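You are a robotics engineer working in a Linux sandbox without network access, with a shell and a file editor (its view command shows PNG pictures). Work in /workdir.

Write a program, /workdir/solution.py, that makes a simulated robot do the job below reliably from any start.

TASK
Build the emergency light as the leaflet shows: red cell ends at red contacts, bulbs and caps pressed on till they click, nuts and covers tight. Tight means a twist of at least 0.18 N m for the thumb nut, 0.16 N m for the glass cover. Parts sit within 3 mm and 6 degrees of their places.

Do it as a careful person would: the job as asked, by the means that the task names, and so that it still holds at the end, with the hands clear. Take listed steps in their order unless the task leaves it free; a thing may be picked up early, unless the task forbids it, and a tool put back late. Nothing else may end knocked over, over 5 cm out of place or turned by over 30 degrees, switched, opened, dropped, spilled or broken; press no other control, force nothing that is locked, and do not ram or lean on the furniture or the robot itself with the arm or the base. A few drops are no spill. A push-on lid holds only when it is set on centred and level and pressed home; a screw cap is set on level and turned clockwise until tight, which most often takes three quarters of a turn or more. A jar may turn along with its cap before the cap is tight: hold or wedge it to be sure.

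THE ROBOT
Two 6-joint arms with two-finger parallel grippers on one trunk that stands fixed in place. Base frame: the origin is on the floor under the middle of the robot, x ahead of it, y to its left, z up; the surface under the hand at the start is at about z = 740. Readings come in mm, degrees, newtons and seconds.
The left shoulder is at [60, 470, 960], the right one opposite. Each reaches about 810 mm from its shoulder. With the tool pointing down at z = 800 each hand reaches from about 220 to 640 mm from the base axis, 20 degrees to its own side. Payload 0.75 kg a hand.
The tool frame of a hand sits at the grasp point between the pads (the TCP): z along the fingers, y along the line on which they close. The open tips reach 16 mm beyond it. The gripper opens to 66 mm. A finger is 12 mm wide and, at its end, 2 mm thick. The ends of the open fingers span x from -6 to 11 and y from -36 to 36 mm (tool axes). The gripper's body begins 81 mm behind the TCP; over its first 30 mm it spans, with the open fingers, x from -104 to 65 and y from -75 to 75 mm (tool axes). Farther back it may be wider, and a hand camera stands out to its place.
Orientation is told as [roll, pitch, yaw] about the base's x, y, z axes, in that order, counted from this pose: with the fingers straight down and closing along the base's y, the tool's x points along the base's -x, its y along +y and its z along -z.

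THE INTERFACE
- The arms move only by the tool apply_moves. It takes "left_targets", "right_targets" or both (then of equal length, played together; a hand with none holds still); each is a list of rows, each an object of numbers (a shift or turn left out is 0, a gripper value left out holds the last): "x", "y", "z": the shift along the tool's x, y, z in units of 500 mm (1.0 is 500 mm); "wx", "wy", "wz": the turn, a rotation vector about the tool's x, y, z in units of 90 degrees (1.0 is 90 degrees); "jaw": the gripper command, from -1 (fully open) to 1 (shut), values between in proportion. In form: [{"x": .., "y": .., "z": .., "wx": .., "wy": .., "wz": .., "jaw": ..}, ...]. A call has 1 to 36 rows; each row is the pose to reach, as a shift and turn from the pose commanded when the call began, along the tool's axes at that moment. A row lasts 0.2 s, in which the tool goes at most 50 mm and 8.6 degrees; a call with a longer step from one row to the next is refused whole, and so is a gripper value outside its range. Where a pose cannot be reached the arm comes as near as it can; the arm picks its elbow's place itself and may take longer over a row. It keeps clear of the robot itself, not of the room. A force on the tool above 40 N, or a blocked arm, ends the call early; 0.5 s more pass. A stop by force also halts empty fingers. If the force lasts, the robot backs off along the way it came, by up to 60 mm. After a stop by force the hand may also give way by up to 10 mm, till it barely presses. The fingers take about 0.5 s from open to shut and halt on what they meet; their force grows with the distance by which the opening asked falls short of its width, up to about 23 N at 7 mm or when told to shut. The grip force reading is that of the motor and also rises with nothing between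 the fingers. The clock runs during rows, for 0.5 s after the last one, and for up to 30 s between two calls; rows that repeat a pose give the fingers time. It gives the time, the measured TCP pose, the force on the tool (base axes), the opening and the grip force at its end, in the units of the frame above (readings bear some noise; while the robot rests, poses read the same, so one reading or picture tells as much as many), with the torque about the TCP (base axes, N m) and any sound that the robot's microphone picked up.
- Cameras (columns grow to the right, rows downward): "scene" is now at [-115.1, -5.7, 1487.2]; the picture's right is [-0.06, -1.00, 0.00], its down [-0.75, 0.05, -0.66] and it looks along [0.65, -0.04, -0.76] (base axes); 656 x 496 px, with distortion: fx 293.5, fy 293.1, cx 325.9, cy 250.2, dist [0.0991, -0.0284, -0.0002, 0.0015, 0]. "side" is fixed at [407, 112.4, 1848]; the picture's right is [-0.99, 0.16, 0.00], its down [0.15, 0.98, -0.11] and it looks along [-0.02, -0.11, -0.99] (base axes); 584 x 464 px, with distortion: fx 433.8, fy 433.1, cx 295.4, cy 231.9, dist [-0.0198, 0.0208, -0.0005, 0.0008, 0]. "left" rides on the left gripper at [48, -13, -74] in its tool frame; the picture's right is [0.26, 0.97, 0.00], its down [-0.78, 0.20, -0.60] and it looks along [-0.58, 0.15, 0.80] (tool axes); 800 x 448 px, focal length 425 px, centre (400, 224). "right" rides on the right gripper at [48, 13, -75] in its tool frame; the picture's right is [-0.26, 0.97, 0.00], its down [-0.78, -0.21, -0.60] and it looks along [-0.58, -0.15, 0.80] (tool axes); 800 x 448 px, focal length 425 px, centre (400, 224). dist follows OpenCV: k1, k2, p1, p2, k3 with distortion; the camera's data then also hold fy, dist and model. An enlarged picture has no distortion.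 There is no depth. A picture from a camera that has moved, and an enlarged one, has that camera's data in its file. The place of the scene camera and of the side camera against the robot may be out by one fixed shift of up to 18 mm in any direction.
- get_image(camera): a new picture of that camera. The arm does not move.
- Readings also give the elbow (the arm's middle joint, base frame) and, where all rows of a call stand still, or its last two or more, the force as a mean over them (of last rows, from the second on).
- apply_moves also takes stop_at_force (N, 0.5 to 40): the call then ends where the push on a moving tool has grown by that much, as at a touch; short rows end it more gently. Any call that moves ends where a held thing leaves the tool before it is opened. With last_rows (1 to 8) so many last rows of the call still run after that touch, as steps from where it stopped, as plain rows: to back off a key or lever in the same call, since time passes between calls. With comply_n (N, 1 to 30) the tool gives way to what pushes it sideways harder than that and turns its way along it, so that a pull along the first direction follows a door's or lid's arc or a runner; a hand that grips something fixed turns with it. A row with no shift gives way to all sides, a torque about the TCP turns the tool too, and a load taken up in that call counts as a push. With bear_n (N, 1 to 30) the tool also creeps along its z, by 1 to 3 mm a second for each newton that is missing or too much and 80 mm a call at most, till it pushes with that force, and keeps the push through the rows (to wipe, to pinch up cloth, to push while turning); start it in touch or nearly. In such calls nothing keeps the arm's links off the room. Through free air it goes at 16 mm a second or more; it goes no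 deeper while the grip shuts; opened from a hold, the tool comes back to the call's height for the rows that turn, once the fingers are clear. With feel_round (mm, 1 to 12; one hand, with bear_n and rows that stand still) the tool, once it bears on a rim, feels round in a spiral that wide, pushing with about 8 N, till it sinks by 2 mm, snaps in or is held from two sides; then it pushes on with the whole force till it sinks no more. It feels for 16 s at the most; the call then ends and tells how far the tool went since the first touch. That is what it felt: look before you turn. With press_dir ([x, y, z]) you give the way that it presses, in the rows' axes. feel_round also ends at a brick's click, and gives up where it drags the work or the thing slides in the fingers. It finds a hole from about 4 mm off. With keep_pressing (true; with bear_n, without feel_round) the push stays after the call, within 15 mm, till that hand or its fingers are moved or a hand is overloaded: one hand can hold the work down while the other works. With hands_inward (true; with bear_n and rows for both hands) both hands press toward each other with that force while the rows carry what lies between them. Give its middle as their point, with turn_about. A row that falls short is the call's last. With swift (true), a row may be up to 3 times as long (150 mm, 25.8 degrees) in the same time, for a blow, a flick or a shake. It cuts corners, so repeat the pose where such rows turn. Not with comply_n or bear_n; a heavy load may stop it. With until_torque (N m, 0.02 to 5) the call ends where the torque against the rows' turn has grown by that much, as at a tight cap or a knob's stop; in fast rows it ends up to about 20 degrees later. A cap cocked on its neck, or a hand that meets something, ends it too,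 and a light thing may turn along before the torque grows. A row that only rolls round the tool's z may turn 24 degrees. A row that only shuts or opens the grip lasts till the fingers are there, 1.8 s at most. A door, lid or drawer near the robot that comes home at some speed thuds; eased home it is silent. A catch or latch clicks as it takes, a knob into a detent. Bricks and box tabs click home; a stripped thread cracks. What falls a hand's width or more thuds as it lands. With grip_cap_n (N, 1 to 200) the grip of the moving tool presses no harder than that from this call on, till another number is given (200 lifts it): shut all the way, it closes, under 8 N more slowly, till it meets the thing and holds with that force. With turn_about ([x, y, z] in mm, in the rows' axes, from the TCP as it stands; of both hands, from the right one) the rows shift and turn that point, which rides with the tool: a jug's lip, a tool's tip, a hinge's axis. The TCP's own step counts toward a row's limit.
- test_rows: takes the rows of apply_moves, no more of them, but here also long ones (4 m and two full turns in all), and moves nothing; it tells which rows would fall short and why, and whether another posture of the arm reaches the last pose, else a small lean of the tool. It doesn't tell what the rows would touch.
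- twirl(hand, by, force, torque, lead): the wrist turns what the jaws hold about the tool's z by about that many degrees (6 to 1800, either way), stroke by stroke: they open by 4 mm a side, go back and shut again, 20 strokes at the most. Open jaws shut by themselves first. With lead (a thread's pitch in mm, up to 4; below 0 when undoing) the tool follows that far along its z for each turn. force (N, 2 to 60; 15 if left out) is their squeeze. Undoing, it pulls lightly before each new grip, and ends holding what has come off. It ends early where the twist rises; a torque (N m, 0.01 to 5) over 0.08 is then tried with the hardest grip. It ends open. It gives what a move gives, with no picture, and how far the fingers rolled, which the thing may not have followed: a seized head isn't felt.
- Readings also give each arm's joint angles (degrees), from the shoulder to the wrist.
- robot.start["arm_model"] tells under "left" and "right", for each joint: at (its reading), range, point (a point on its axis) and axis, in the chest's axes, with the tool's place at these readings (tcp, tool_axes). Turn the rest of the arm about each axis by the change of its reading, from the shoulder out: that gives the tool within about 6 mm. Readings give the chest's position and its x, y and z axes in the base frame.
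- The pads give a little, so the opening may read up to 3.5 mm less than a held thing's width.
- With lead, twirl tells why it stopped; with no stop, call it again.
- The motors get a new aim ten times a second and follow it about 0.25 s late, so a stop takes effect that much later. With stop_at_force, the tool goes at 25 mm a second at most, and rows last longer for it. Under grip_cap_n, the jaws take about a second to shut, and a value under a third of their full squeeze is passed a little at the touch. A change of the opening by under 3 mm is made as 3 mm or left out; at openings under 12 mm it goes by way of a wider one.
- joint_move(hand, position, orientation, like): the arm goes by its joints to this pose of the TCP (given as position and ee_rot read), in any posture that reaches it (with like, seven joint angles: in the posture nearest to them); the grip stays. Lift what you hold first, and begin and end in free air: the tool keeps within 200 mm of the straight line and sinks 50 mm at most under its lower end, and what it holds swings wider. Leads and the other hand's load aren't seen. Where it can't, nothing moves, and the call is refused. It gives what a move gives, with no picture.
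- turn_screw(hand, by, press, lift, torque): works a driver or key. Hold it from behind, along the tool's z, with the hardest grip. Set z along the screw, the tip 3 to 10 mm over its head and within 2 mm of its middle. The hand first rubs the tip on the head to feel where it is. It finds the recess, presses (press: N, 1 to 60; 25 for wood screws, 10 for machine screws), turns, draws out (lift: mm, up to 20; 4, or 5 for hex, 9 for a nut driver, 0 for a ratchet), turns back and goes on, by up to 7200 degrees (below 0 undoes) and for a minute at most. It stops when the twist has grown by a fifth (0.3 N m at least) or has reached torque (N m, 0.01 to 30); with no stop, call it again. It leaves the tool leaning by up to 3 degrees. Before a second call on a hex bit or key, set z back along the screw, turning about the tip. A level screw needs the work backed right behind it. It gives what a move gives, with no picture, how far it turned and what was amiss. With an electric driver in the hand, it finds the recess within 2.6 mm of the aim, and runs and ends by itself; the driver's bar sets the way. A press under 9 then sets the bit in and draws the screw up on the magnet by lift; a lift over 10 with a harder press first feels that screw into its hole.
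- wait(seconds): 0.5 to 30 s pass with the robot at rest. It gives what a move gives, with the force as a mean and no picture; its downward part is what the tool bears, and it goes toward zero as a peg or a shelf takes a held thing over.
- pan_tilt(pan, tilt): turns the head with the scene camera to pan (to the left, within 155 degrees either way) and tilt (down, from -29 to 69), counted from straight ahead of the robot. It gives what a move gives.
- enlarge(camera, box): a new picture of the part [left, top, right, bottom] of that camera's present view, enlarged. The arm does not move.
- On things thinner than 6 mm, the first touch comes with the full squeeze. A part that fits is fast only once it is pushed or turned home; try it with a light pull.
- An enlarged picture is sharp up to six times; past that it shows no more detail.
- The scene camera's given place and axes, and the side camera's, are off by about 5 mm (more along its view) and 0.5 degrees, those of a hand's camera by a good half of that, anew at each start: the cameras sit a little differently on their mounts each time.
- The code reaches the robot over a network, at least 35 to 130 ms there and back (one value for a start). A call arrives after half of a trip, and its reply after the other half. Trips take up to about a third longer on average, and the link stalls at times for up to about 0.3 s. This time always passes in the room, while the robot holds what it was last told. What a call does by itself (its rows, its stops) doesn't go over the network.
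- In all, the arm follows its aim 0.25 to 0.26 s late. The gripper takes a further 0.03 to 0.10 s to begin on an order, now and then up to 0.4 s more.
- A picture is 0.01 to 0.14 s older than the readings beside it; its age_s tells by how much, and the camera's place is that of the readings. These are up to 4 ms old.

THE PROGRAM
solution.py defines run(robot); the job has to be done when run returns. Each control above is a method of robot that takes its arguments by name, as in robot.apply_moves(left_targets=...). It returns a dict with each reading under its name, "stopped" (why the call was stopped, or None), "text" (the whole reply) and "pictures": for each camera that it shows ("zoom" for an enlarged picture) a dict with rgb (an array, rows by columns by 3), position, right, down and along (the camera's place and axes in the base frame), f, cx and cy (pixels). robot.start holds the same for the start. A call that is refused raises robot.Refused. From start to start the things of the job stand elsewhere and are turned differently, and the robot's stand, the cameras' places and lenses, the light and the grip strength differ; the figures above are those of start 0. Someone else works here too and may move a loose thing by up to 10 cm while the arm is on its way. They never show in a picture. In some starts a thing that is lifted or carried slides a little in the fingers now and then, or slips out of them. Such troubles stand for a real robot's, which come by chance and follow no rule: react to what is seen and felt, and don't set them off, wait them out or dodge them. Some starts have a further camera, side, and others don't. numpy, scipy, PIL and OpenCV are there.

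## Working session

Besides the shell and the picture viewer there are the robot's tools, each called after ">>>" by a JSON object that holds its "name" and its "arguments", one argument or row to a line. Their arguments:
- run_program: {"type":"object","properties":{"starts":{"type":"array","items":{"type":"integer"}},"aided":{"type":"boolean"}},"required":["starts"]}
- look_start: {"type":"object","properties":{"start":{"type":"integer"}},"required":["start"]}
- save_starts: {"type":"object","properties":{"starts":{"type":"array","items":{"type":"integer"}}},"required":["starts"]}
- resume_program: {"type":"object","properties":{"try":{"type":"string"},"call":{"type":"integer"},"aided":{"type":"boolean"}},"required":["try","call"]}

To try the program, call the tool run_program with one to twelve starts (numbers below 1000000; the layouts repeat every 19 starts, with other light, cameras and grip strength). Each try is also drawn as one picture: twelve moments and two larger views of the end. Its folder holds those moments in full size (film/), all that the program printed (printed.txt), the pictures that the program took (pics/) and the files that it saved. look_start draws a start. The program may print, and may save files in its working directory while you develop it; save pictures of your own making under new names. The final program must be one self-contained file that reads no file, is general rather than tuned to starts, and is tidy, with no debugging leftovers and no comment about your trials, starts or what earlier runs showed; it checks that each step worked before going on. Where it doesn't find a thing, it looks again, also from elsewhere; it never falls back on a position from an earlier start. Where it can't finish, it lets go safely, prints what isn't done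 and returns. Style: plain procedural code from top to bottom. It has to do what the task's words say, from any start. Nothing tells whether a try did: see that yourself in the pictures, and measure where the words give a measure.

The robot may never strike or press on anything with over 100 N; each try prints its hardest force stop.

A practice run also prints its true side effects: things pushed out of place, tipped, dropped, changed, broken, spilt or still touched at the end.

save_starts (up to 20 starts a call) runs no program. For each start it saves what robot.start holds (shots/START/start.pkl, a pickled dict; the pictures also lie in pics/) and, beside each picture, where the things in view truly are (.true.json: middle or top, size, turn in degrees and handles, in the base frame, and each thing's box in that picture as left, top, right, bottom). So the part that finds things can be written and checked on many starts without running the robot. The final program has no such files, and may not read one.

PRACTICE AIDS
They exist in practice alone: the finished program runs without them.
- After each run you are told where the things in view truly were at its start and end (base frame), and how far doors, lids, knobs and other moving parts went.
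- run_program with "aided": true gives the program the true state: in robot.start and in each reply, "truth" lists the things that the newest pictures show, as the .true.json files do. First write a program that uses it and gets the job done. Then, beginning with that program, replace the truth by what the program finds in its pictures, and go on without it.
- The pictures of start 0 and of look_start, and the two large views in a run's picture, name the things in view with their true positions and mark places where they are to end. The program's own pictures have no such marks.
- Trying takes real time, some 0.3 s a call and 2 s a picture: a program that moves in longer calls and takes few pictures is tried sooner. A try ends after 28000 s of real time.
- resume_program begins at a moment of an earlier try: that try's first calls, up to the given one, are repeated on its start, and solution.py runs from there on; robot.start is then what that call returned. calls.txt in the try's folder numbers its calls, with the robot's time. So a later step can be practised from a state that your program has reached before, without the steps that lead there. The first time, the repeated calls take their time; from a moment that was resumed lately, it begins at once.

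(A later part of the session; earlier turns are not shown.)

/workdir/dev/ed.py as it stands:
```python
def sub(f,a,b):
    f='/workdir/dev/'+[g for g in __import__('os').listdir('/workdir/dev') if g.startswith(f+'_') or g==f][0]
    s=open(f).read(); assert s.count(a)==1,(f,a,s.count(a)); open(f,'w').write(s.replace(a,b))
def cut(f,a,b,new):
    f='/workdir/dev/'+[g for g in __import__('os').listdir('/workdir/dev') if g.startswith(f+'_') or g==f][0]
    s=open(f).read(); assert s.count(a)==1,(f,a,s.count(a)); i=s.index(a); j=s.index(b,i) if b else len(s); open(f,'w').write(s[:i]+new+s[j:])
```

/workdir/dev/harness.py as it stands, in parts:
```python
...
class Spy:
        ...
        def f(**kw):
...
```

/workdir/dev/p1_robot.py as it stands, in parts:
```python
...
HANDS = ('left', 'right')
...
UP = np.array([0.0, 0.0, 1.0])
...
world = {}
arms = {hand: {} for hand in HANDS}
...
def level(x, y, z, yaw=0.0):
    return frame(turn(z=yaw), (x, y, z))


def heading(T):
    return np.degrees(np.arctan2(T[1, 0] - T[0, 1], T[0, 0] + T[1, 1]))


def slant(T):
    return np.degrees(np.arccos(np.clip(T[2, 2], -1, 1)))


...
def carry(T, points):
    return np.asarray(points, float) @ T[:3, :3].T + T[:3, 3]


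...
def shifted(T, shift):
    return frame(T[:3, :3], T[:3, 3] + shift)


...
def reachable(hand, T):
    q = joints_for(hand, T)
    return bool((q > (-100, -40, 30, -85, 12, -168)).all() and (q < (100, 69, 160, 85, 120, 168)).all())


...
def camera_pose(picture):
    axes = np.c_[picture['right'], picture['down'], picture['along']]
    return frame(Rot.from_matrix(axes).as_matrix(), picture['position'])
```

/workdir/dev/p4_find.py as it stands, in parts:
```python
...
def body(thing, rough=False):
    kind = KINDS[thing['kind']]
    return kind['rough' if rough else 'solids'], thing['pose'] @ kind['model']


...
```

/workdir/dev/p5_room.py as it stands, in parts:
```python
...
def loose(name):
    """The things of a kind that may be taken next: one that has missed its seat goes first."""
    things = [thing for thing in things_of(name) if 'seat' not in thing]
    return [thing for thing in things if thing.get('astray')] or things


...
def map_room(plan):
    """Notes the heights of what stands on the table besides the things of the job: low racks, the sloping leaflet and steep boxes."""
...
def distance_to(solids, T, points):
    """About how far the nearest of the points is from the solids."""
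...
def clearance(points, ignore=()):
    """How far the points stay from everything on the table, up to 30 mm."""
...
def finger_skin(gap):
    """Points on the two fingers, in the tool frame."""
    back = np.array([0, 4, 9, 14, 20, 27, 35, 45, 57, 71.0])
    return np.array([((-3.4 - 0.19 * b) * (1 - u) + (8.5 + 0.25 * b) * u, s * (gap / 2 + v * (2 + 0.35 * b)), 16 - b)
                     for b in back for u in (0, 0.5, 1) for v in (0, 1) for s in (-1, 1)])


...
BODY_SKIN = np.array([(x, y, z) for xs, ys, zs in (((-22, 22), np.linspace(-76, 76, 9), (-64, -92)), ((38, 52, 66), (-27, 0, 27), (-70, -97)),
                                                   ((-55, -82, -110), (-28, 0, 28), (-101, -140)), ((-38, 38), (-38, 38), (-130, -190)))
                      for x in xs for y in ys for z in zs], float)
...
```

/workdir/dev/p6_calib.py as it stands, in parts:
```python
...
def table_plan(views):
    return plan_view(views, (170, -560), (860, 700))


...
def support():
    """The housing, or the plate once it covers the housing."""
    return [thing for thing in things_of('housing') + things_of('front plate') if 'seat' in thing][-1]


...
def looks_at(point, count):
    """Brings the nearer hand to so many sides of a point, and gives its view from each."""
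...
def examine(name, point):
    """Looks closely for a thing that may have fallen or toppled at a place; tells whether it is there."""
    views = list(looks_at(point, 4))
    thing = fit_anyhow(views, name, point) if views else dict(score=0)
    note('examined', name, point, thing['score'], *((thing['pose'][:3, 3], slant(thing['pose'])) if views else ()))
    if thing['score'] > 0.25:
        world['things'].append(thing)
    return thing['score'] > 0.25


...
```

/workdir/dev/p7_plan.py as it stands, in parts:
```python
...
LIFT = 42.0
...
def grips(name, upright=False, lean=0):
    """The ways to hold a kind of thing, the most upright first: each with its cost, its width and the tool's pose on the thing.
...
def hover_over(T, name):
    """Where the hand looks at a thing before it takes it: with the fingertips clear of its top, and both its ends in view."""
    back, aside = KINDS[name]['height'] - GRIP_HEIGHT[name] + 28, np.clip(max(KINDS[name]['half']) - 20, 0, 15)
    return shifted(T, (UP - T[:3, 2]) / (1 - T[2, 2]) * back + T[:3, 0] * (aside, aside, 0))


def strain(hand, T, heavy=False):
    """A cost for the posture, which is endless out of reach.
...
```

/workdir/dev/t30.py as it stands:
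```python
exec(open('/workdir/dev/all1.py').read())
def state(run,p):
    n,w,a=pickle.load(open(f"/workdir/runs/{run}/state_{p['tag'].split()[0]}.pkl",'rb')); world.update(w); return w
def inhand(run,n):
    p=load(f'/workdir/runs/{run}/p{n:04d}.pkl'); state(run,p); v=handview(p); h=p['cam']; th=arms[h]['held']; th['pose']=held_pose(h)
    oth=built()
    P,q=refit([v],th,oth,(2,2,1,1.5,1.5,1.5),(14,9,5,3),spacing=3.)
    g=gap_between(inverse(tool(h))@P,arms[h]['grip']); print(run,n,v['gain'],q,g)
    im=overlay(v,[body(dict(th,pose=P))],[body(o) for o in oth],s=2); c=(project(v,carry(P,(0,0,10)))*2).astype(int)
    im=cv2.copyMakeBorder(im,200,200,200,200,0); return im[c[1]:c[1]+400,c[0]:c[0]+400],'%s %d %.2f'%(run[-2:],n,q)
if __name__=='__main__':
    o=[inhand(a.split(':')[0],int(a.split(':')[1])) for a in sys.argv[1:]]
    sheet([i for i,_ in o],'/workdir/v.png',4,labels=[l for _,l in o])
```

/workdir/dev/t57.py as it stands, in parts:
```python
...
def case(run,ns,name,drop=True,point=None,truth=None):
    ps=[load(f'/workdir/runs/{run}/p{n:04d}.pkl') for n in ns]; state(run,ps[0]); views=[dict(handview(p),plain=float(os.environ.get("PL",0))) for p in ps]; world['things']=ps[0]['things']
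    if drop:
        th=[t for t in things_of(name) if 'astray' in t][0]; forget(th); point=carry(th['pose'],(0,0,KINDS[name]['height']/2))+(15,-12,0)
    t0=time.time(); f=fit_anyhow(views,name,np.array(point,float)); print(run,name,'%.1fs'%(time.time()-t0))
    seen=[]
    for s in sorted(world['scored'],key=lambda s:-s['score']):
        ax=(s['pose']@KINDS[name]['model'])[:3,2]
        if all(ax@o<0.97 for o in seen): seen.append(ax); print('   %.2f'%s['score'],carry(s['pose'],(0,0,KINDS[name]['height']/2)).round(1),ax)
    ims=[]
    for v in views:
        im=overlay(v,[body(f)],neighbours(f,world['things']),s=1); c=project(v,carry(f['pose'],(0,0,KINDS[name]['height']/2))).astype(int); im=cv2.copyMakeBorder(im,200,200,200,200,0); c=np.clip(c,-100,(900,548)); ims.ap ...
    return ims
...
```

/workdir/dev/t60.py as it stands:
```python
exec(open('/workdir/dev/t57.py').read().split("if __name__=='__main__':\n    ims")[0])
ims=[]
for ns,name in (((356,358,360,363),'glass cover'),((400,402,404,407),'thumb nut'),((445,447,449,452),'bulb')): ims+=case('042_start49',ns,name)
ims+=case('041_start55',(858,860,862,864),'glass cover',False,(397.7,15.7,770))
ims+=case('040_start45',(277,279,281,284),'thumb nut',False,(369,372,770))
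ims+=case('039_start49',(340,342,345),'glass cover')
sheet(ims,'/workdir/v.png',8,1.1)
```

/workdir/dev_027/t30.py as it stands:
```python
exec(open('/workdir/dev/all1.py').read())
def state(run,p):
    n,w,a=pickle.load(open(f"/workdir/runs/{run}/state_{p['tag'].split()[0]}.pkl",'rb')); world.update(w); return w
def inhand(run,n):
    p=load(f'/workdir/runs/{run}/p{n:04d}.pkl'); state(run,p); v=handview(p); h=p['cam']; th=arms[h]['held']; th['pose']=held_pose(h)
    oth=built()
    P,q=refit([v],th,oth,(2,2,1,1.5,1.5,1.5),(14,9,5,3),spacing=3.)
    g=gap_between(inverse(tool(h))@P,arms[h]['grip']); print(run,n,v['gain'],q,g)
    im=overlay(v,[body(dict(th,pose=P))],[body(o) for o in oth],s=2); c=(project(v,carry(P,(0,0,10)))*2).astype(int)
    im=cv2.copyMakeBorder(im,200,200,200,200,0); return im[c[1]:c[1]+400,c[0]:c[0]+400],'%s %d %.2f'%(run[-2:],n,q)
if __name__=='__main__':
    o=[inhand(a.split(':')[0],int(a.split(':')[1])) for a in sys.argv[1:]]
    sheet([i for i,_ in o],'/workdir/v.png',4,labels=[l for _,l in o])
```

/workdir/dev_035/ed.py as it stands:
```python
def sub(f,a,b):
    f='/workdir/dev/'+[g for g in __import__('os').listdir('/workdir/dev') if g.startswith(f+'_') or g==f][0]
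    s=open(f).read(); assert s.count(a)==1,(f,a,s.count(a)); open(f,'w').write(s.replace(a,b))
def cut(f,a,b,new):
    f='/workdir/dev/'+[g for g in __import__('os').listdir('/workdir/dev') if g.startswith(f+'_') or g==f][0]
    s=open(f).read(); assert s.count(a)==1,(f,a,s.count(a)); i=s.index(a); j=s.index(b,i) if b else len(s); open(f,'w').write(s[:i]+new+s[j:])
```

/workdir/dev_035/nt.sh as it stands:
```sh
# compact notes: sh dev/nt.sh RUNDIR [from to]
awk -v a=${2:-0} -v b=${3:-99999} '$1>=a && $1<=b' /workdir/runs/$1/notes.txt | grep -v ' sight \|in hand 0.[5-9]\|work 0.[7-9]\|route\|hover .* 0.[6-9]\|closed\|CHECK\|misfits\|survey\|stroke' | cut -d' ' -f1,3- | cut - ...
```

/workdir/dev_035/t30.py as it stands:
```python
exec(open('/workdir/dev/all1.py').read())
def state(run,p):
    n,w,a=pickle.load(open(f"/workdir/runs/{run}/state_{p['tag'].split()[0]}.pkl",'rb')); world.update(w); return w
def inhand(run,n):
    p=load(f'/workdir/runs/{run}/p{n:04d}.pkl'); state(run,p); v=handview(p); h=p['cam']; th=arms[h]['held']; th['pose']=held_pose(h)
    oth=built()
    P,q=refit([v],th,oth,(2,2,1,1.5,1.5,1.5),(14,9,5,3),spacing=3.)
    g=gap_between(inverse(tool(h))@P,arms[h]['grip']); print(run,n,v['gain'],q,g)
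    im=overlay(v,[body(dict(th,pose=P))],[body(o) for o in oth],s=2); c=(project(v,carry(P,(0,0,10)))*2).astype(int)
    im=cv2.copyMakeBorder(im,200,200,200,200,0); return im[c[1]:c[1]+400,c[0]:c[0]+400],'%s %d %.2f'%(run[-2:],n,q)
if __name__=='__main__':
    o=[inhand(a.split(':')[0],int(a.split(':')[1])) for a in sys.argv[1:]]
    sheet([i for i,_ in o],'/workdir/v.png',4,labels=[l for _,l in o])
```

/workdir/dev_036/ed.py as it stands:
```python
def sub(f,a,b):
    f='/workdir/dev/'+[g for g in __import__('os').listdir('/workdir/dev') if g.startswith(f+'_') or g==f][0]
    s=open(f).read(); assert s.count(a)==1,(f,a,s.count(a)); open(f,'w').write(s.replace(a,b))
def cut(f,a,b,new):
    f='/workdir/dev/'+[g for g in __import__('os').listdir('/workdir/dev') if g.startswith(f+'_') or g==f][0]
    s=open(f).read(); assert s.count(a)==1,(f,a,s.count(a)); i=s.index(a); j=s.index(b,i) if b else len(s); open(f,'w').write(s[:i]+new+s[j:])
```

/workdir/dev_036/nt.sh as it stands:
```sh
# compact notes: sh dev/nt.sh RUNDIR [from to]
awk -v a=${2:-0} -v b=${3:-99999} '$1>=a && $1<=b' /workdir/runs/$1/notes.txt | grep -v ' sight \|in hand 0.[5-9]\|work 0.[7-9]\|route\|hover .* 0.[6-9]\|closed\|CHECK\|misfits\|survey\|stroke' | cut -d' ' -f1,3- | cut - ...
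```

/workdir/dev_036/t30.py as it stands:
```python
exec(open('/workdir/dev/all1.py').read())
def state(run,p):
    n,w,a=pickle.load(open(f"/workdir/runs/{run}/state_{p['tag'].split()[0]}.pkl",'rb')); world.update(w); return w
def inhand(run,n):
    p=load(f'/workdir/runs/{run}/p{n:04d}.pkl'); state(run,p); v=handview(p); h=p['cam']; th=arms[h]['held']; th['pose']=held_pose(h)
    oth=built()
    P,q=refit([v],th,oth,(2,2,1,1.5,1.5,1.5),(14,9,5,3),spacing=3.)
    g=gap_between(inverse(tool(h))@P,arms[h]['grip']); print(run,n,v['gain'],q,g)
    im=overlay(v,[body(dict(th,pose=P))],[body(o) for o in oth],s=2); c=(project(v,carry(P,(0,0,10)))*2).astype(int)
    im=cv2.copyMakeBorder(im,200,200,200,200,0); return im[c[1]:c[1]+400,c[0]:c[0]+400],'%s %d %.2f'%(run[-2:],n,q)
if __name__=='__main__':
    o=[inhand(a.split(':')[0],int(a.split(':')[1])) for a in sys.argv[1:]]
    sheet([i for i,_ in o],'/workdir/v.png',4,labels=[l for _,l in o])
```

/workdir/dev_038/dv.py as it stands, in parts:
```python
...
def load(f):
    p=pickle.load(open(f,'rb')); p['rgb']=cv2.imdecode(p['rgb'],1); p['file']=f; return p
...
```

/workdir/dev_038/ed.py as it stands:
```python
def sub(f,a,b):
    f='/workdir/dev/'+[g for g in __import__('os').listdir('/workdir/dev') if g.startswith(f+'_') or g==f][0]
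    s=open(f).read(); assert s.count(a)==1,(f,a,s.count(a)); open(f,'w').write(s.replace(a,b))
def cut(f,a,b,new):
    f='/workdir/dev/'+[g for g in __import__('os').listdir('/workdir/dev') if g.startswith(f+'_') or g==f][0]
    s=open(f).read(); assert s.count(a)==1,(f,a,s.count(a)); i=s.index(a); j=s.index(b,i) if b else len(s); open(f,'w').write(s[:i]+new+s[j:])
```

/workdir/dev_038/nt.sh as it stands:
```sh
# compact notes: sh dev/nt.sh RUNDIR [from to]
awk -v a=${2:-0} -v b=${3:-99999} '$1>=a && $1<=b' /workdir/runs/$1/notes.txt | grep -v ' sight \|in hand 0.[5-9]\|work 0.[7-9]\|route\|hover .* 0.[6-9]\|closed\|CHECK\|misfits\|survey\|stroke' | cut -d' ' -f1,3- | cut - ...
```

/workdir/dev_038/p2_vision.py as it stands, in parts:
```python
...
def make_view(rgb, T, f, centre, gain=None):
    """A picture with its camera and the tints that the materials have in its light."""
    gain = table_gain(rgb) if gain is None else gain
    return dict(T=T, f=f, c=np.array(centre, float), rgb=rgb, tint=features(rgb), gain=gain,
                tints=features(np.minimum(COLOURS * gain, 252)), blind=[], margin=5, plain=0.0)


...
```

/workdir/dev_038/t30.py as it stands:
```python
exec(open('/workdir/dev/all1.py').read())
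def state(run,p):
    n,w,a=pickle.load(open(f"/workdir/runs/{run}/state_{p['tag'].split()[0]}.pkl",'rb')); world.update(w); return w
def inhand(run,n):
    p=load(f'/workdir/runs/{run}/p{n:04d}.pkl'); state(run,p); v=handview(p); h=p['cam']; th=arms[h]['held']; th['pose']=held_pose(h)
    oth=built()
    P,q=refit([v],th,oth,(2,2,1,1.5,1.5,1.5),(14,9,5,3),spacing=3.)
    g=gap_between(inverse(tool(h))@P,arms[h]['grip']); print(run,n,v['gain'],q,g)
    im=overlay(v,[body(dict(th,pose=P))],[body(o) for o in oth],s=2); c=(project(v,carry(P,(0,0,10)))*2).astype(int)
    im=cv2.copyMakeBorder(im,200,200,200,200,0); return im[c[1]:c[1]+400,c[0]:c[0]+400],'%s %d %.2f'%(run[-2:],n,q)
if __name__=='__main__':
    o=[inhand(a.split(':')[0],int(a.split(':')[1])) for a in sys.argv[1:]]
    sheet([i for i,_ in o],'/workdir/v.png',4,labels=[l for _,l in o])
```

```bash
cd /workdir && export OMP_NUM_THREADS=1 && sed -i "s/print(run,name,'%.1fs'%(time.time()-t0))/print(run,name,'%.1fs'%(time.time()-t0),f['score'])/" dev/t57.py && PL=0.6 python dev/t60.py 2>&1 | grep '^0'; python - <<'E'
exec(open('/workdir/dev/ed.py').read())
sub('p6',"""    views = list(looks_at(point, 4))
""","""    views = [dict(view, plain=0.6) for view in looks_at(point, 4)]
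""")
sub('p6',"""    if thing['score'] > 0.25:
        world['things'].append(thing)
    return thing['score'] > 0.25""","""    if thing['score'] > 0.34:
        world['things'].append(thing)
    return thing['score'] > 0.34""")
E
cat dev/p7*.py
```

```text
042_start49 glass cover 6.2s 0.7127818765082047
042_start49 thumb nut 4.4s 0.4612537405337448
042_start49 bulb 3.4s 0.7240660331592857
041_start55 glass cover 11.2s 0.7352256378061266
040_start45 thumb nut 4.5s 0.38463958846050816
039_start49 glass cover 4.8s 0.7438129972669533


# ---------------------------------------------------------------- choosing grips and ways

ORDER = ('cell', 'surge module', 'mains terminal', 'charger module', 'front plate', 'thumb nut',
         'green cap', 'red cap', 'bulb', 'reflector', 'glass cover')
PAD = np.array([2.5, 0.0, 11.0])
GRIP_HEIGHT = {'cell': 9, 'charger module': 16, 'surge module': 14, 'mains terminal': 12, 'thumb nut': 11,
               'green cap': 9, 'red cap': 9, 'bulb': 18, 'reflector': 24, 'glass cover': 16, 'front plate': 11, 'housing': 35}
PITCH = {'thumb nut': 1.0, 'glass cover': 2.0}
CLICKING = ('green cap', 'red cap', 'bulb')
TOPPLING = CLICKING + tuple(PITCH)
LIFT = 42.0


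def seats(name):
    """The places of a kind of thing, in the housing's frame."""
    if name == 'cell':
        return [level(x, 0, FLOOR_Z - 1.2, 90 if i % 2 == 0 else -90) for i, x in enumerate(CELL_X)]
    if name in POCKETS:
        return [level(*POCKETS[name][:2], FLOOR_Z)]
    if name in ('green cap', 'red cap'):
        return [level(0, PEG_Y if name == 'green cap' else -PEG_Y, WALL_Z + BLOCK_Z)]
    if name == 'front plate':
        return [level(0, 0, WALL_Z)]
    return [level((STUD_X if name == 'thumb nut' else LAMP_X) * side, 0, WALL_Z + PLATE_Z) for side in (-1, 1)]


def free_seats(name):
    filled = [thing['seat'][:3, 3] for thing in built() if thing['kind'] == name]
    return [seat for seat in seats(name) if all(np.linalg.norm(seat[:3, 3] - place) > 5 for place in filled)]


def seat_pose(seat, height=0.0):
    return shifted(things_of('housing')[0]['pose'] @ seat, height * UP)


def grips(name, upright=False, lean=0):
    """The ways to hold a kind of thing, the most upright first: each with its cost, its width and the tool's pose on the thing.

    A thing that has to be tipped over is best held at a lean to its own axis.
    """
    kind = KINDS[name]
    widths = {'front plate': (24, 99), 'housing': (99, 4)}.get(name, [2 * half for half in kind['half']])
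    places = {'housing': [(x, y) for x in (0, -35, 35, -70, 70) for y in (-58, 58)], 'cell': [(0, 0), (-9, 0), (9, 0)]}.get(name, [(0, 0)])
    for off in [0] if upright else sorted(range(-48, 49, 8), key=abs):
        for tilt, (x, y), yaw in product(sorted({off + lean, off - lean}), places, (0, 180, 90, 270) if kind['fold'] else (0,)):
            width, R, pad = widths[yaw % 180 == 0], attitude(yaw, tilt), PAD * (not upright, 1, 1)
            z = GRIP_HEIGHT[name] + 0.04 * min(abs(tilt), 180 - abs(tilt))
            if width < 60:
                yield dict(cost=(off / 20) ** 2 + abs(off) / 40 + abs(x) / (100 if name == 'housing' else 7), width=width,
                           pose=frame(R, (x, y, z if abs(tilt) < 100 else kind['height'] - z) - R @ pad))


def turned(T, yaws):
    return [T @ level(0, 0, 0, yaw) for yaw in yaws]


def alike(name, T):
    """The poses in which a thing looks as it does in this one."""
    return turned(T, range(0, 360, KINDS[name]['fold'] or 15))


def hover_over(T, name):
    """Where the hand looks at a thing before it takes it: with the fingertips clear of its top, and both its ends in view."""
    back, aside = KINDS[name]['height'] - GRIP_HEIGHT[name] + 28, np.clip(max(KINDS[name]['half']) - 20, 0, 15)
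    return shifted(T, (UP - T[:3, 2]) / (1 - T[2, 2]) * back + T[:3, 0] * (aside, aside, 0))


def strain(hand, T, heavy=False):
    """A cost for the posture, which is endless out of reach.

    A stretched arm or a straight wrist moves badly, the more so under load. A pose in which a step has failed is shunned too.
    """
    if not reachable(hand, T):
        return np.inf
    q = joints_for(hand, T)
    straight = max((70 if heavy else 52) - q[2], 0) / 9
    stretch = max(q[1] - 60, 0) / 6 + straight + max(straight - 0.5, 0) ** 2
    near_trunk = max(150 - carry(T, (-110, 0, -120))[0], 0) / 30
    apart = [(np.linalg.norm((carry(T, PAD) - carry(other, PAD))[:2]), np.sum(T[:3, :3] * other[:3, :3])) for other in world['failed']]
    tried = sum(1.5 * (distance < 5) + (distance < 25 and trace > 2.9) for distance, trace in apart)
    return stretch + 4 * abs(T[2, 1]) + abs(q[3]) / 60 + max(q[4] - 105, 28 - q[4], 0) / 12 + (q[5] / 150) ** 2 + near_trunk + tried


def best_stance(hand, thing, options):
    """The cheapest of options = [(cost, tool pose, gap)] that the hand can reach, with room for it there and above."""
    best = (np.inf, None, None)
    for cost, T, gap in sorted(((cost + strain(hand, T, reach_of(thing) > 100), T, gap) for cost, T, gap in options), key=lambda option: option[0]):
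        if cost >= best[0]:
            break
        above = [shifted(T, LIFT * UP), hover_over(T, thing['kind'])]
        cost += max(strain(hand, pose) for pose in above) / 10
        if cost < best[0]:
            room = min(hand_clearance(pose, gap, [thing]) for pose in [T, shifted(T, 0.4 * LIFT * UP)] + above)
            if room > 0.8 and cost + max(8 - room, 0) / 4 < best[0]:
                best = (cost + max(8 - room, 0) / 4, T, gap)
    return best


def penned(thing):
    """Whether something else than bare table lies beside a thing, as when a cell is between the pegs of its rack."""
    room, across = world['room'], KINDS[thing['kind']]['half'][1] + 12
    return room['table'][pixels_at(room['plan'], carry(thing['pose'], [(x, y, 0) for x in (-8, 0, 8) for y in (-across, across)]))].mean() < 0.4


def pick_stance(hand, thing, grip):
    """The fingers may close on an oblong thing askew; they then turn it straight, if it is free to turn."""
    if not KINDS[thing['kind']]['fold']:
        return best_stance(hand, thing, [(0, T @ grip['pose'], min(grip['width'] + 14, 66)) for T in alike(thing['kind'], thing['pose'])])
    most = {'cell': 50, 'charger module': 40, 'front plate': 0, 'housing': 0}.get(thing['kind'], 20)
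    skews, weight, options = range(-most, most + 1, 10), 1 + 3 * penned(thing), []
    for skew, T in zip(skews, turned(thing['pose'], skews)):
        gaps = (gap for gap in np.arange(grip['width'] + 12, 67, 4)
                if not skew or distance_to(*body(thing), carry(T @ grip['pose'], finger_skin(gap))) > 4.5)
        options += [(weight * (abs(skew) / 8 + (skew / 30) ** 2), T @ grip['pose'], gap) for gap in islice(gaps, 1)]
    return best_stance(hand, thing, options)


def place_stance(hand, thing, grip, goals):
    return best_stance(hand, thing, [(0, T @ grip['pose'], min(grip['width'] + 7, 66)) for T in goals])


def cheapest(plans):
    return min(plans, key=lambda plan: plan['cost'], default=dict(cost=np.inf))


def plan_carry(hand, thing, goals, upright=False):
    """The best way for one hand to take a thing and put it in one of the goal poses; its cost is endless if there is none."""
    best = dict(cost=np.inf)
    for grip in grips(thing['kind'], upright, 8 * round((slant(thing['pose']) + slant(goals[0])) / 16)):
        if best['cost'] <= grip['cost']:
            continue
        place_cost, place, _ = place_stance(hand, thing, grip, goals)
        if grip['cost'] + place_cost < best['cost']:
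            pick_cost, pick, gap = pick_stance(hand, thing, grip)
            if grip['cost'] + place_cost + pick_cost < best['cost']:
                best = dict(cost=grip['cost'] + place_cost + pick_cost, hand=hand, thing=thing, width=grip['width'], grip=grip['pose'],
                            pick=pick, gap=gap, goal=place @ inverse(grip['pose']))
    return best


def least_cost(name, stance, upright=False):
    """The lowest cost of a stance over all grips."""
    best = np.inf
    for grip in grips(name, upright):
        if grip['cost'] < best:
            best = min(best, grip['cost'] + stance(grip)[0])
    return best


def seat_costs(name, goals):
    """How well each hand reaches the best of the goal poses."""
    thing = loose(name)[0]
    return {hand: least_cost(name, lambda grip: place_stance(hand, thing, grip, goals), name in PITCH) for hand in HANDS}


def free_spots(thing, giver, taker):
    """Places on the bare table with room round them, those that both hands reach most easily first."""
    room = world['room']
    free = room['bare'] & ~covered(room['plan'], [other for other in world['things'] if other is not thing])
    spots = np.array([(x, y, TABLE_Z) for x in range(240, 600, 10) for y in range(-500, 600, 10)])
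    spare = cv2.distanceTransform(free.astype(np.uint8), cv2.DIST_L2, 3)[pixels_at(room['plan'], spots)] - reach_of(thing)
    far = [np.linalg.norm((spots - SHOULDER[hand])[:, :2], axis=1) for hand in (giver, taker)]
    cost = (np.maximum(far[0] - 520, 0) / 60) ** 2 + (np.maximum(far[1] - 510, 0) / (25 if thing['kind'] in PITCH else 50)) ** 2
    cost += np.maximum(30 - spare, 0) / 15 + np.maximum(300 - spots[:, 0], 0) / 40 + np.linalg.norm(spots - thing['pose'][:3, 3], axis=1) / 2000
    chosen = []
    for spot in spots[spare > 4][np.argsort(cost[spare > 4])]:
        if len(chosen) < 10 and all(np.linalg.norm(spot - other) > 35 for other in chosen):
            chosen.append(spot)
    return chosen


def plan_relay(name, goals):
    """The best way to set a thing down at a spot from which a hand can take it to one of the goals."""
    places = seat_costs(name, goals)
    picks = [(least_cost(name, lambda grip: pick_stance(hand, thing, grip)), hand, thing) for hand in HANDS for thing in loose(name)]
    pairs = sorted(((cost + places[taker], giver, taker, thing) for cost, giver, thing in picks for taker in HANDS), key=lambda pair: pair[0])
    best = dict(cost=np.inf)
    for least, giver, taker, thing in pairs:
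        for spot in free_spots(thing, giver, taker):
            if best['cost'] <= least + 2.5:
                break
            for pose in turned(frame(p=spot), range(0, KINDS[name]['fold'] or 1, 30)):
                onward = plan_carry(taker, dict(thing, pose=pose), goals, name in PITCH)['cost']
                if onward < best['cost']:
                    plan = plan_carry(giver, thing, alike(name, pose))
                    best = cheapest([best, dict(plan, cost=plan['cost'] + onward)])
    return dict(best, cost=best['cost'] + 3, relay=True)


def plan_righting(thing):
    """The best way to stand a toppled thing up on a free spot, or else to lay it on its side so that this can be done next."""
    kind = KINDS[thing['kind']]
    stands = [(hand, turned(frame(p=spot), range(0, 360, 15))) for hand in HANDS for spot in free_spots(thing, hand, hand)[:4]]
    best = cheapest(plan_carry(hand, thing, upright) for hand, upright in stands)
    for hand, upright in stands if best['cost'] > 12 and not kind['fold'] else []:
        for T in upright[::2]:
            lying = T @ frame(turn(y=90), (-kind['height'] / 2, 0, kind['half'][0]))
            plan = plan_carry(hand, thing, turned(lying, (0, 180)))
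            if plan['cost'] + 8 < best['cost']:
                best = cheapest([best, dict(plan, cost=plan['cost'] + 8 + plan_carry(hand, dict(thing, pose=lying), upright)['cost'])])
    return dict(best, relay=True)


def overreach(hand, points):
    """By how many steps of 30 mm the points lie beyond the easy reach of the upright hand."""
    return np.maximum(np.linalg.norm((points - SHOULDER[hand])[..., :2], axis=-1) - 548, 0) / 30


def awkwardness(name, shifts):
    """For each shift of the housing: how badly the hands would then reach the free seats, the next ones above all."""
    total = 0
    for rank, kind in enumerate(ORDER[ORDER.index(name):]):
        weight = (2 if rank == 0 else 1) * (0.25 if ORDER.index(name) <= ORDER.index('thumb nut') < ORDER.index(kind) else 1)
        fetch = [min([(overreach(hand, thing['pose'][:3, 3]) / 2) ** 2 for thing in loose(kind)] + [2]) for hand in HANDS]
        for seat in free_seats(kind):
            over = np.array([overreach(hand, seat_pose(seat)[:3, 3] + shifts) for hand in HANDS])
            total += weight * (((over.T / 2) ** 2 + fetch).min(1) + (kind in PITCH or kind in CLICKING) * 1.5 * over.min(0) ** 2)
    return total


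def overhang(thing):
    """How far a thing has to be drawn away from the robot before it can rise past the edge of its platform."""
    return max(PLATFORM_X + 8 - carry(thing['pose'], foot_of(thing))[:, 0].min(), 0)


def slides_freely(shift):
    """Whether the housing has room all along a shift, and leaves room to lift the plate."""
    rim = np.array([(x, y) for x in np.linspace(-115, 115, 24) for y in (-60, 60)] + [(x, y) for x in (-115, 115) for y in np.linspace(-60, 60, 13)]
                   + [(x, y) for x in (-142, -128, 128, 142) for y in (-12, 0, 12)])
    length = np.linalg.norm(shift)
    ways = [(shift * share, min(0.2 * length * share - 5, 7)) for share in np.linspace(1, 0, int(length / 12) + 2)[1:-1]]
    ends = [(shift, 7)] + [(shift - (overhang(plate), 0, 0), 5) for plate in loose('front plate')]
    return all(clearance(carry(seat_pose(np.eye(4)), [(x, y, z) for x, y in rim + margin * np.sign(rim) for z in (5, 14)]) + way, built()) > 4
               for way, margin in ends + ways)


def plan_shift(name, worth):
    """The best way to slide the housing towards the hands, if it gains that much."""
    base = support()
    shifts = np.array([(x, y, 0) for x in range(-160, 41, 10) for y in range(-240, 241, 10) if np.hypot(x, y) > 35])
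    costs = awkwardness(name, shifts) + np.linalg.norm(shifts, axis=1) / 100
    for i in np.argsort(costs)[:np.sum(costs < awkwardness(name, np.zeros((1, 3))) - worth)]:
        if slides_freely(shifts[i]):
            pulling = [hand for hand in HANDS if (SHOULDER[hand] - base['pose'][:3, 3]) @ shifts[i] > 0]
            plan = cheapest(plan_carry(hand, base, [shifted(base['pose'], shifts[i])]) for hand in pulling)
            if plan['cost'] < 14:
                return plan
    return dict(cost=np.inf)


def fingertip(R):
    """The point of the fingertips that bears on a top when the tool is turned like this."""
    return np.array([2.6 - np.clip(42 * R[2, 0], -5.9, 5.9), 0, 16])


def top_of(kind):
    return min(kind['solids'][:, 4].max(), kind['height'] + 1)


def plan_touch(thing, gap):
    """The hand and the pose in which its fingertips stand on a thing's top, as upright as can be."""
    kind = KINDS[thing['kind']]
    top, yaws = thing['pose'][:3, 3] + top_of(kind) * UP, range(0, 360, 90 if kind['fold'] else 15)
    attitudes = [(tilt, attitude(heading(thing['pose']) + yaw, tilt)) for tilt in range(-40, 41, 8) for yaw in yaws]
    options = [(abs(tilt) / 10, frame(R, top - R @ fingertip(R)), gap) for tilt, R in attitudes]
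    stances = [(*best_stance(hand, thing, options), hand) for hand in HANDS]
    _, T, _, hand = min(stances, key=lambda stance: stance[0] + np.linalg.norm(tool(stance[3])[:3, 3] - top) / 800)
    if T is None:
        raise Trouble(f"no hand reaches the top of the {thing['kind']}")
    return hand, T
```

```bash
cd /workdir && export OMP_NUM_THREADS=1 && cat dev/t44.py; cat dev/p5*.py; ls runs | tail -42 | tr '\n' ' '; sh dev/nt.sh 038_start41 | tail -32 | cut -c1-130 | head -24
```

```text
exec(open('/workdir/dev/all1.py').read())
import collections
def note(*a): pass
rng=np.random.default_rng(1); N=int(sys.argv[1]); tot=collections.Counter(); bad=collections.Counter(); ims=[]
for d in sys.argv[2:]:
    marks=[]
    for name in ORDER:
        f=f'{d}/state_{name.split()[0]}.pkl'
        if name=='front plate' or not os.path.exists(f) : continue
        if name=='cell': f=f'{d}/state_cell.pkl'
        n,w,A=pickle.load(open(f,'rb')); world.update(w); world['failed']=[]
        for h in HANDS: arms[h].update(A[h])
        pl=world['room']['plan']; old=world['room']['heights']
        solid=cv2.erode((old>30).astype(np.uint8),np.ones((25,25)))|((old>0)&(old<30))
        away=cv2.distanceTransform(1-solid,cv2.DIST_L2,3)
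        keep=world['things']; map_room(pl); world['room']['low']*=(old>0)
        cands=loose(name)
        for th in cands:
            world['things']=[t for t in keep if t is th or not any(t is c for c in cands)]; T0=th['pose']
            for k in range(N):
                a=rng.uniform(0,6.283); r=rng.uniform(50,100); yaw=rng.uniform(-30,30)
                th['pose']=level(T0[0,3]+r*np.cos(a),T0[1,3]+r*np.sin(a),740,heading(T0)+yaw)
                foot=carry(th['pose'],foot_of(th))
                if foot[:,0].min()<185 or away[pixels_at(pl,foot)].min()<12: continue
                if min([distance_to(*body(o),foot+z*UP) for o in keep if o is not th for z in (6,14)])<12: continue
                c=min(least_cost(name,lambda g:pick_stance(h,th,g)) for h in HANDS); tot[name]+=1
                if c==np.inf: bad[name]+=1; marks.append((name,foot))
            th['pose']=T0
    n,w,A=pickle.load(open(f'{d}/state_cell.pkl','rb')); pl=w['room']['plan']; im=pl['rgb'].copy()
    for name,foot in marks: cv2.polylines(im,[cv2.convexHull(project(pl,foot).astype(np.int32))],True,(255,255,0) if name=='cell' else (255,0,255),3)
    ims.append(np.ascontiguousarray(np.rot90(im)))
print({k:(bad[k],tot[k]) for k in tot},sum(bad.values())/sum(tot.values()))
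sheet(ims,'/workdir/v.png',3,.42)


# ---------------------------------------------------------------- room to move

def things_of(name):
    return [thing for thing in world['things'] if thing['kind'] == name]


def loose(name):
    """The things of a kind that may be taken next: one that has missed its seat goes first."""
    things = [thing for thing in things_of(name) if 'seat' not in thing]
    return [thing for thing in things if thing.get('astray')] or things


def built():
    """The housing and all that sits in it."""
    return [thing for thing in world['things'] if 'seat' in thing]


def map_room(plan):
    """Notes the heights of what stands on the table besides the things of the job: low racks, the sloping leaflet and steep boxes."""
    taken = cv2.dilate(covered(plan, world['things']).astype(np.uint8), np.ones((15, 15))) > 0
    other = cv2.morphologyEx((~bare_table(plan) & ~taken).astype(np.uint8), cv2.MORPH_OPEN, np.ones((5, 5)))
    stand = covered(plan, [world['stand']])
    tall = cv2.morphologyEx(other * ~stand, cv2.MORPH_OPEN, np.ones((75, 75)))
    tall[:, :max(int(project(plan, (500, 0, TABLE_Z))[0]), 0)] = 0
    tall = cv2.dilate(tall, np.ones((17, 17)))
    _, labels, sizes, _ = cv2.connectedComponentsWithStats(tall)
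    slopes = cv2.dilate(np.where(sizes[:, cv2.CC_STAT_HEIGHT] > 300, 1.4, 6.0)[labels] * tall, np.ones((101, 1)))
    world['room'] = dict(plan=plan, low=np.where(stand, 12.0, 1.5) * other, high=np.minimum(slopes.cumsum(1), 300),
                         tall=tall > 0, bare=(other + tall == 0) & ~taken, table=bare_table(plan))


def pixels_at(plan, points):
    """The rows and columns of a plan view that show the points."""
    pixels = np.clip(project(plan, points).round().astype(int), 0, np.array(plan['seen'].shape[::-1]) - 1)
    return tuple(pixels.T[::-1])


def room_height(points):
    """How high the room is built up under the points; a tall thing counts where the scene camera has it in line with the point."""
    room = world['room']
    under = pixels_at(room['plan'], points * (1, 1, 0) + TABLE_Z * UP)
    heights = np.maximum(room['low'][under], room['high'][under] * room['tall'][pixels_at(room['plan'], points)])
    return np.where(points[:, 0] < PLATFORM_X + 4, PLATFORM_Z, TABLE_Z + heights)


def distance_to(solids, T, points):
    """About how far the nearest of the points is from the solids."""
    local = carry(inverse(T), points)[:, None]
    dx, dy, z = np.abs(local[..., 0] - solids[:, 1]), np.abs(local[..., 1] - solids[:, 2]), local[..., 2]
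    radius, a, b = np.hypot(dx, dy), solids[:, 5], solids[:, 6]
    flat = np.where(solids[:, 0], np.maximum(radius - a, np.where(b > 0, b - radius, -99)), np.maximum(dx - a, dy - b))
    return np.maximum(flat, np.maximum(solids[:, 3] - z, z - solids[:, 4])).min()


def clearance(points, ignore=()):
    """How far the points stay from everything on the table, up to 30 mm."""
    least = min((points[:, 2] - room_height(points)).min(), 30)
    for thing in world['things']:
        if not any(thing is other for other in ignore):
            offset = points - thing['pose'][:3, 3]
            near = (np.hypot(offset[:, 0], offset[:, 1]) < reach_of(thing) + 30) & (offset[:, 2] < KINDS[thing['kind']]['height'] + 50)
            if near.any():
                least = min(least, distance_to(*body(thing), points[near]))
    return least


def finger_skin(gap):
    """Points on the two fingers, in the tool frame."""
    back = np.array([0, 4, 9, 14, 20, 27, 35, 45, 57, 71.0])
    return np.array([((-3.4 - 0.19 * b) * (1 - u) + (8.5 + 0.25 * b) * u, s * (gap / 2 + v * (2 + 0.35 * b)), 16 - b)
                     for b in back for u in (0, 0.5, 1) for v in (0, 1) for s in (-1, 1)])


# The rail of the fingers, the camera, the block behind the hand and the wrist.
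BODY_SKIN = np.array([(x, y, z) for xs, ys, zs in (((-22, 22), np.linspace(-76, 76, 9), (-64, -92)), ((38, 52, 66), (-27, 0, 27), (-70, -97)),
                                                   ((-55, -82, -110), (-28, 0, 28), (-101, -140)), ((-38, 38), (-38, 38), (-130, -190)))
                      for x in xs for y in ys for z in zs], float)


def hand_clearance(T, gap, ignore=()):
    """The room round the fingers; the body of the hand has to have 6 mm more."""
    return min(clearance(carry(T, finger_skin(gap)), ignore), clearance(carry(T, BODY_SKIN)) - 6)


def way_clearance(hand, poses):
    """The least room that the hand and what it holds have on the way through the poses."""
    stops = [joints(hand)] + [joints_for(hand, T) for T in poses]
    held, least = arms[hand]['held'], 30
    for first, last in zip(stops, stops[1:]):
        count = rows_needed(hand, first, last, 25) + 1
        for i in range(1, count + 1):
            T = true_pose(hand, first + (last - first) * i / count)
            least = min(least, hand_clearance(T, opening(hand), [held]))
            if held:
                least = min(least, clearance(carry(T @ arms[hand]['grip'], foot_of(held)), [held]))
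    return least


def foot_of(thing):
    """Points round the foot of a thing, in its own frame."""
    kind = KINDS[thing['kind']]
    a, b = kind['half']
    if not kind['fold']:
        return np.array([(a * np.cos(t), a * np.sin(t), 0) for t in np.linspace(0, 2 * np.pi, 13)] + [(0, 0, 0)])
    points = np.array([(x, y, 0) for x in np.linspace(-a, a, int(a / 5) + 2) for y in np.linspace(-b, b, int(b / 5) + 2)])
    return points[(np.abs(points[:, 0]) < 118) | (np.abs(points[:, 1]) < 15)]


def within_reach(hand, T):
    """The pose, or the nearest one towards the shoulder that the hand can reach."""
    inward = (SHOULDER[hand] - T[:3, 3]) * (1, 1, 0)
    poses = (shifted(T, inward / np.linalg.norm(inward) * step) for step in range(0, 200, 5))
    return next((pose for pose in poses if reachable(hand, pose)), T)


def go(hand, T, gap=None):
    """Brings the hand through free air to a pose: directly, or else higher and nearer to the robot."""
    start = tool(hand)
    middle = true_pose(hand, (joints(hand) + joints_for(hand, T)) / 2)
    detours = [[]] + [[shifted(pose, (min(-back, 0) * (pose[0, 3] > 400), 0, rise)) for pose in poses]
                      for rise, back in ((35, 0), (70, 0), (70, 70), (120, 130)) for poses in ([middle], [start, T], [start, middle, T])]
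    best, route = -np.inf, [T]
    for detour in detours:
        poses = [within_reach(hand, pose) for pose in detour] + [T]
        room = way_clearance(hand, poses)
        if room > best + 3:
            best, route = room, poses
        if best > 14:
            break
    note('route', len(route), best) if len(route) > 1 or best < 14 else None
    for pose in route:
        travel(hand, pose, gap)


def park(hand):
    """Moves a hand out of the other's way and out of the scene camera's view."""
    T = frame(attitude(30 * SIDE[hand]), (270, 700 * SIDE[hand], 960))
    if np.linalg.norm(tool(hand)[:3, 3] - T[:3, 3]) > 40:
        (go if 'room' in world else travel)(hand, T)


def make_way(hand):
    park(HANDS[1 - HANDS.index(hand)])
035_start29 035_start31 035_start32 035_start33 035_start43 036_start34 036_start35 036_start36 036_start37 036_start38 036_start41 036_start42 036_start44 036_start45 036_start46 036_start47 036_start48 037_start38 037_start41 037_start45 037_start49 037_start50 037_start51 037_start52 037_start53 037_start54 037_start55 037_start56 037_start57 038_start34 038_start38 038_start41 038_start50 038_start51 038_start55 039_start49 040_start45 041_start55 042_start49 043_start49 044_start49 045_start49 398 in 1 [-0.2 -0.3 6.0 -0.1 0.0 0.1] [1.5 0.7 4.2 -0.1 -0.5 0.3] [-8.8 -9.6 12.1]
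404 in 2 [-1.1 -0.6 6.4 -0.3 0.2 -0.2] [1.1 0.9 4.2 -0.2 -0.7 0.3] [-2.5 -0.2 14.2]
405 felt [-2.3 -0.1 2.6 0.5 -0.6 2.3]
410 in 3 [1.2 -0.5 7.0 -0.1 0.0 -0.3] [2.3 1.0 4.6 0.2 -0.6 0.4] [-1.5 0.4 13.4]
416 in 4 [0.7 0.1 6.6 -0.3 0.1 -0.1] [2.1 0.5 4.1 -0.2 -0.3 0.3] [-4.1 -3.7 13.8]
421 in 5 [-1.0 -1.7 8.0 0.1 0.2 -0.2] [-1.6 0.8 2.5 0.1 -0.1 0.0] [-9.3 -8.7 14.7]
422 felt [-2.0 0.2 2.7 1.3 -1.5 1.9]
428 in 6 [3.9 0.1 6.8 0.1 0.1 -0.3] [5.6 0.9 5.1 0.2 -0.9 -0.3] [-1.0 -0.2 11.7]
433 in 7 [-1.6 0.3 6.7 0.3 0.1 -0.4] [0.1 1.2 4.5 0.0 -0.5 0.1] [-9.6 -13.9 12.1]
438 in 8 [0.6 -2.2 7.4 0.2 0.0 0.1] [3.3 0.8 4.6 0.3 -0.6 0.2] [-9.8 -12.7 11.0]
439 felt [-2.3 -0.0 2.6 1.7 -1.9 -0.6]
445 in 9 [-1.8 0.9 3.2 -0.4 0.5 0.1] [-0.8 1.3 2.2 -0.2 0.2 -0.2] [-11.2 -10.1 15.0]
451 in 10 [-1.2 -1.2 7.8 -0.1 -0.4 0.1] [-2.0 1.2 2.4 0.4 -0.5 0.1] [-5.5 -6.1 10.5]
456 in 11 [1.7 -1.2 8.1 0.1 0.0 0.0] [4.5 1.0 4.9 0.2 -0.6 0.3] [-10.6 -13.0 14.8]
457 felt [-1.2 0.9 2.0 0.9 -0.8 0.6]
465 touch right 0.36 [-0.1 -0.3 -0.3 -0.1 -0.1 0.1] [-1.6 -1.2 7.9]
466 ===== mains terminal right relay 14.37 32.00 [519.9 19.2] [480.0 -180.0] [45.9 53.5 68.6 -29.4 69.3 -56.6]
479 down [0.4 0.2 1.4 0.1 -0.1 -0.3]
482 ===== mains terminal right  2.18 0.00 [480.4 -179.8] [368.0 -66.0] [51.4 44.4 77.2 2.8 56.2 53.8]
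497 in 0 [-0.3 0.1 8.7 -0.1 0.2 0.2] [-0.2 0.8 1.5 0.1 0.1 -0.0] [-0.1 1.3 11.5]
507 touch right 0.34 [0.9 0.5 -0.5 0.3 -0.3 -0.2] [2.5 2.7 9.3]
508 ===== charger module right  6.80 32.00 [537.6 -22.8] [393.4 -28.4] [62.4 44.6 83.2 -39.1 42.3 -86.7]
511 hover charger module 0.00 [13.2 -18.1 0.0 0.0 0.0 -4.0]
511 TROUBLE the charger module is not where it was
```

```bash
cd /workdir && export OMP_NUM_THREADS=1 && cat > dev/t68.py <<'E'
exec(open('/workdir/dev/t30.py').read().split("if __name__")[0])
def note(*a): pass
run='038_start41'
ps=[load(f) for f in sorted(glob.glob(f'/workdir/runs/{run}/p*.pkl')) if 512<=int(f[-8:-4])<=530]
print([(p['file'][-8:-4],p['cam']) for p in ps])
state(run,ps[0]); 
for h in HANDS: arms[h].update(ps[-1]['arms'][h])
world['things']=ps[-1]['things']; world['failed']=[]
pl=table_plan([make_view(p['rgb'],shifted(camera_pose(p),world['scene_shift']),p['f'],(p['cx']-.5,p['cy']-.5)) for p in ps[-3:]]); map_room(pl)
th=loose('charger module')[0]; print(th['pose'][:3,3],heading(th['pose']),support()['pose'][:3,3],heading(support()['pose']))
for g in grips('charger module'):
    for skew in range(-60,61,10):
        T=th['pose']@level(0,0,0,skew)@g['pose']
        for h in HANDS:
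            if reachable(h,T):
                gaps=[gap for gap in np.arange(30,67,4) if not skew or distance_to(*body(th), carry(T, finger_skin(gap))) > 4.5]
                if gaps: print(h,skew,round(slant(g['pose'])),round(strain(h,T),1),[round(strain(h,P),1) for P in (shifted(T,LIFT*UP),hover_over(T,th['kind']))],gaps[0],round(clearance(carry(T,finger_skin(gaps[0])),[th]),1),round(clearance(carry(T,BODY_SKIN)),1))
cv2.imwrite('/workdir/v.png',np.rot90(pl['rgb'])[:,:,::-1])
E
python dev/t68.py
```

```text
[('0514', 'scene'), ('0515', 'scene'), ('0516', 'scene'), ('0517', 'scene'), ('0518', 'scene'), ('0519', 'scene'), ('0520', 'scene'), ('0521', 'scene'), ('0522', 'scene'), ('0523', 'scene'), ('0524', 'scene'), ('0525', 'scene'), ('0526', 'scene'), ('0527', 'scene'), ('0528', 'scene'), ('0529', 'scene'), ('0530', 'scene')]
[563.69 -80.79 740.  ] 89.79935810740506 [392.61  17.63 739.82] -88.9965026121643
right 0 164 5.3 [np.float64(5.3), np.float64(1.1)] 30 -0.1 30
right 10 164 3.0 [np.float64(2.8), np.float64(0.4)] 34 -0.4 30
right 20 164 1.9 [np.float64(1.6), np.float64(0.1)] 42 -0.4 30
right 30 164 1.4 [np.float64(1.2), np.float64(0.0)] 50 -0.1 30
right 40 164 1.3 [np.float64(1.2), np.float64(0.1)] 62 0.5 30
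right 0 164 4.5 [np.float64(4.3), np.float64(7.8)] 30 -0.3 30
right 10 164 2.9 [np.float64(2.6), np.float64(5.0)] 34 -0.4 30
right 20 164 2.1 [np.float64(2.0), np.float64(3.7)] 42 -0.4 30
right 30 164 1.9 [inf, inf] 50 -0.4 30
right -10 156 2.5 [np.float64(2.0), np.float64(0.7)] 34 -0.4 21.6
right 0 156 0.8 [np.float64(0.7), np.float64(0.4)] 30 0.0 21.5
right 10 156 0.3 [np.float64(0.3), np.float64(0.3)] 34 -0.2 21.6
right 20 156 0.2 [np.float64(0.2), np.float64(0.2)] 42 -0.1 21.6
right 30 156 0.1 [np.float64(0.0), np.float64(0.1)] 50 -0.2 21.6
right 40 156 0.1 [np.float64(0.1), np.float64(0.1)] 66 0.3 22.3
right -20 156 6.5 [np.float64(6.2), np.float64(7.5)] 42 -0.5 29.8
right -10 156 2.4 [np.float64(2.0), np.float64(2.5)] 34 -0.4 29.8
right 0 156 1.0 [np.float64(1.1), np.float64(1.3)] 30 0.2 17.7
right 10 156 1.1 [np.float64(1.1), np.float64(1.1)] 34 -0.4 20.4
right 20 156 1.2 [np.float64(1.2), np.float64(1.2)] 42 -0.3 18.1
right 30 156 1.3 [np.float64(1.3), np.float64(1.3)] 50 0.2 28.5
right -20 148 3.6 [np.float64(2.8), np.float64(1.3)] 46 -0.4 9.3
right -10 148 1.0 [np.float64(0.7), np.float64(0.8)] 38 -0.4 9.1
right 0 148 0.7 [np.float64(0.6), np.float64(0.7)] 30 -0.2 11.9
right 10 148 0.6 [np.float64(0.5), np.float64(0.6)] 38 -0.4 9.5
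right 20 148 0.4 [np.float64(0.3), np.float64(0.4)] 46 -0.4 8.9
right 30 148 0.4 [np.float64(0.1), np.float64(0.4)] 58 -0.2 11.4
right -20 148 3.3 [np.float64(2.6), np.float64(2.7)] 46 -0.4 16.9
right -10 148 1.1 [np.float64(1.0), np.float64(1.0)] 38 -0.3 12.3
right 0 148 1.1 [np.float64(1.1), np.float64(1.1)] 30 0.1 9.0
right 10 148 1.1 [np.float64(1.1), np.float64(1.1)] 38 -0.5 9.0
right 20 148 1.2 [np.float64(1.2), np.float64(1.2)] 46 -0.3 9.0
right 30 148 1.6 [np.float64(1.3), np.float64(1.3)] 58 -0.3 17.3
right -20 140 2.5 [np.float64(1.6), np.float64(1.1)] 54 -0.4 5.6
right -10 140 1.1 [np.float64(1.0), np.float64(1.1)] 42 -0.4 5.2
right 0 140 1.1 [np.float64(1.0), np.float64(1.1)] 30 -0.4 8.6
right 10 140 1.1 [np.float64(0.9), np.float64(1.0)] 42 -0.3 5.6
right 20 140 1.6 [np.float64(1.2), np.float64(1.6)] 54 -0.4 5.2
right -20 140 2.4 [np.float64(1.5), np.float64(1.4)] 46 -0.4 2.6
right -10 140 1.1 [np.float64(1.1), np.float64(1.1)] 38 -0.3 1.6
right 0 140 1.2 [np.float64(1.2), np.float64(1.2)] 30 -0.2 -1.0
right 10 140 1.4 [np.float64(1.2), np.float64(1.2)] 38 -0.4 1.0
right 20 140 2.2 [np.float64(1.8), np.float64(1.9)] 46 -0.2 -1.0
right -20 132 2.5 [np.float64(1.4), np.float64(1.3)] 54 -0.1 1.2
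right -10 132 1.4 [np.float64(1.3), np.float64(1.4)] 42 -0.4 1.9
right 0 132 1.5 [np.float64(1.4), np.float64(1.5)] 30 -0.4 6.6
right 10 132 1.9 [np.float64(1.6), np.float64(1.8)] 42 -0.3 3.7
right 20 132 2.9 [np.float64(2.5), np.float64(2.8)] 54 -0.2 0.3
right -20 132 2.3 [np.float64(1.2), np.float64(1.2)] 54 -0.4 -4.7
right -10 132 1.2 [np.float64(1.2), np.float64(1.2)] 42 -0.4 -3.1
right 0 132 1.3 [np.float64(1.3), np.float64(1.3)] 30 -0.4 -3.0
right 10 132 1.7 [np.float64(1.6), np.float64(1.6)] 42 -0.1 -3.0
right 20 132 2.7 [np.float64(2.5), np.float64(2.6)] 54 -0.0 -2.1
```

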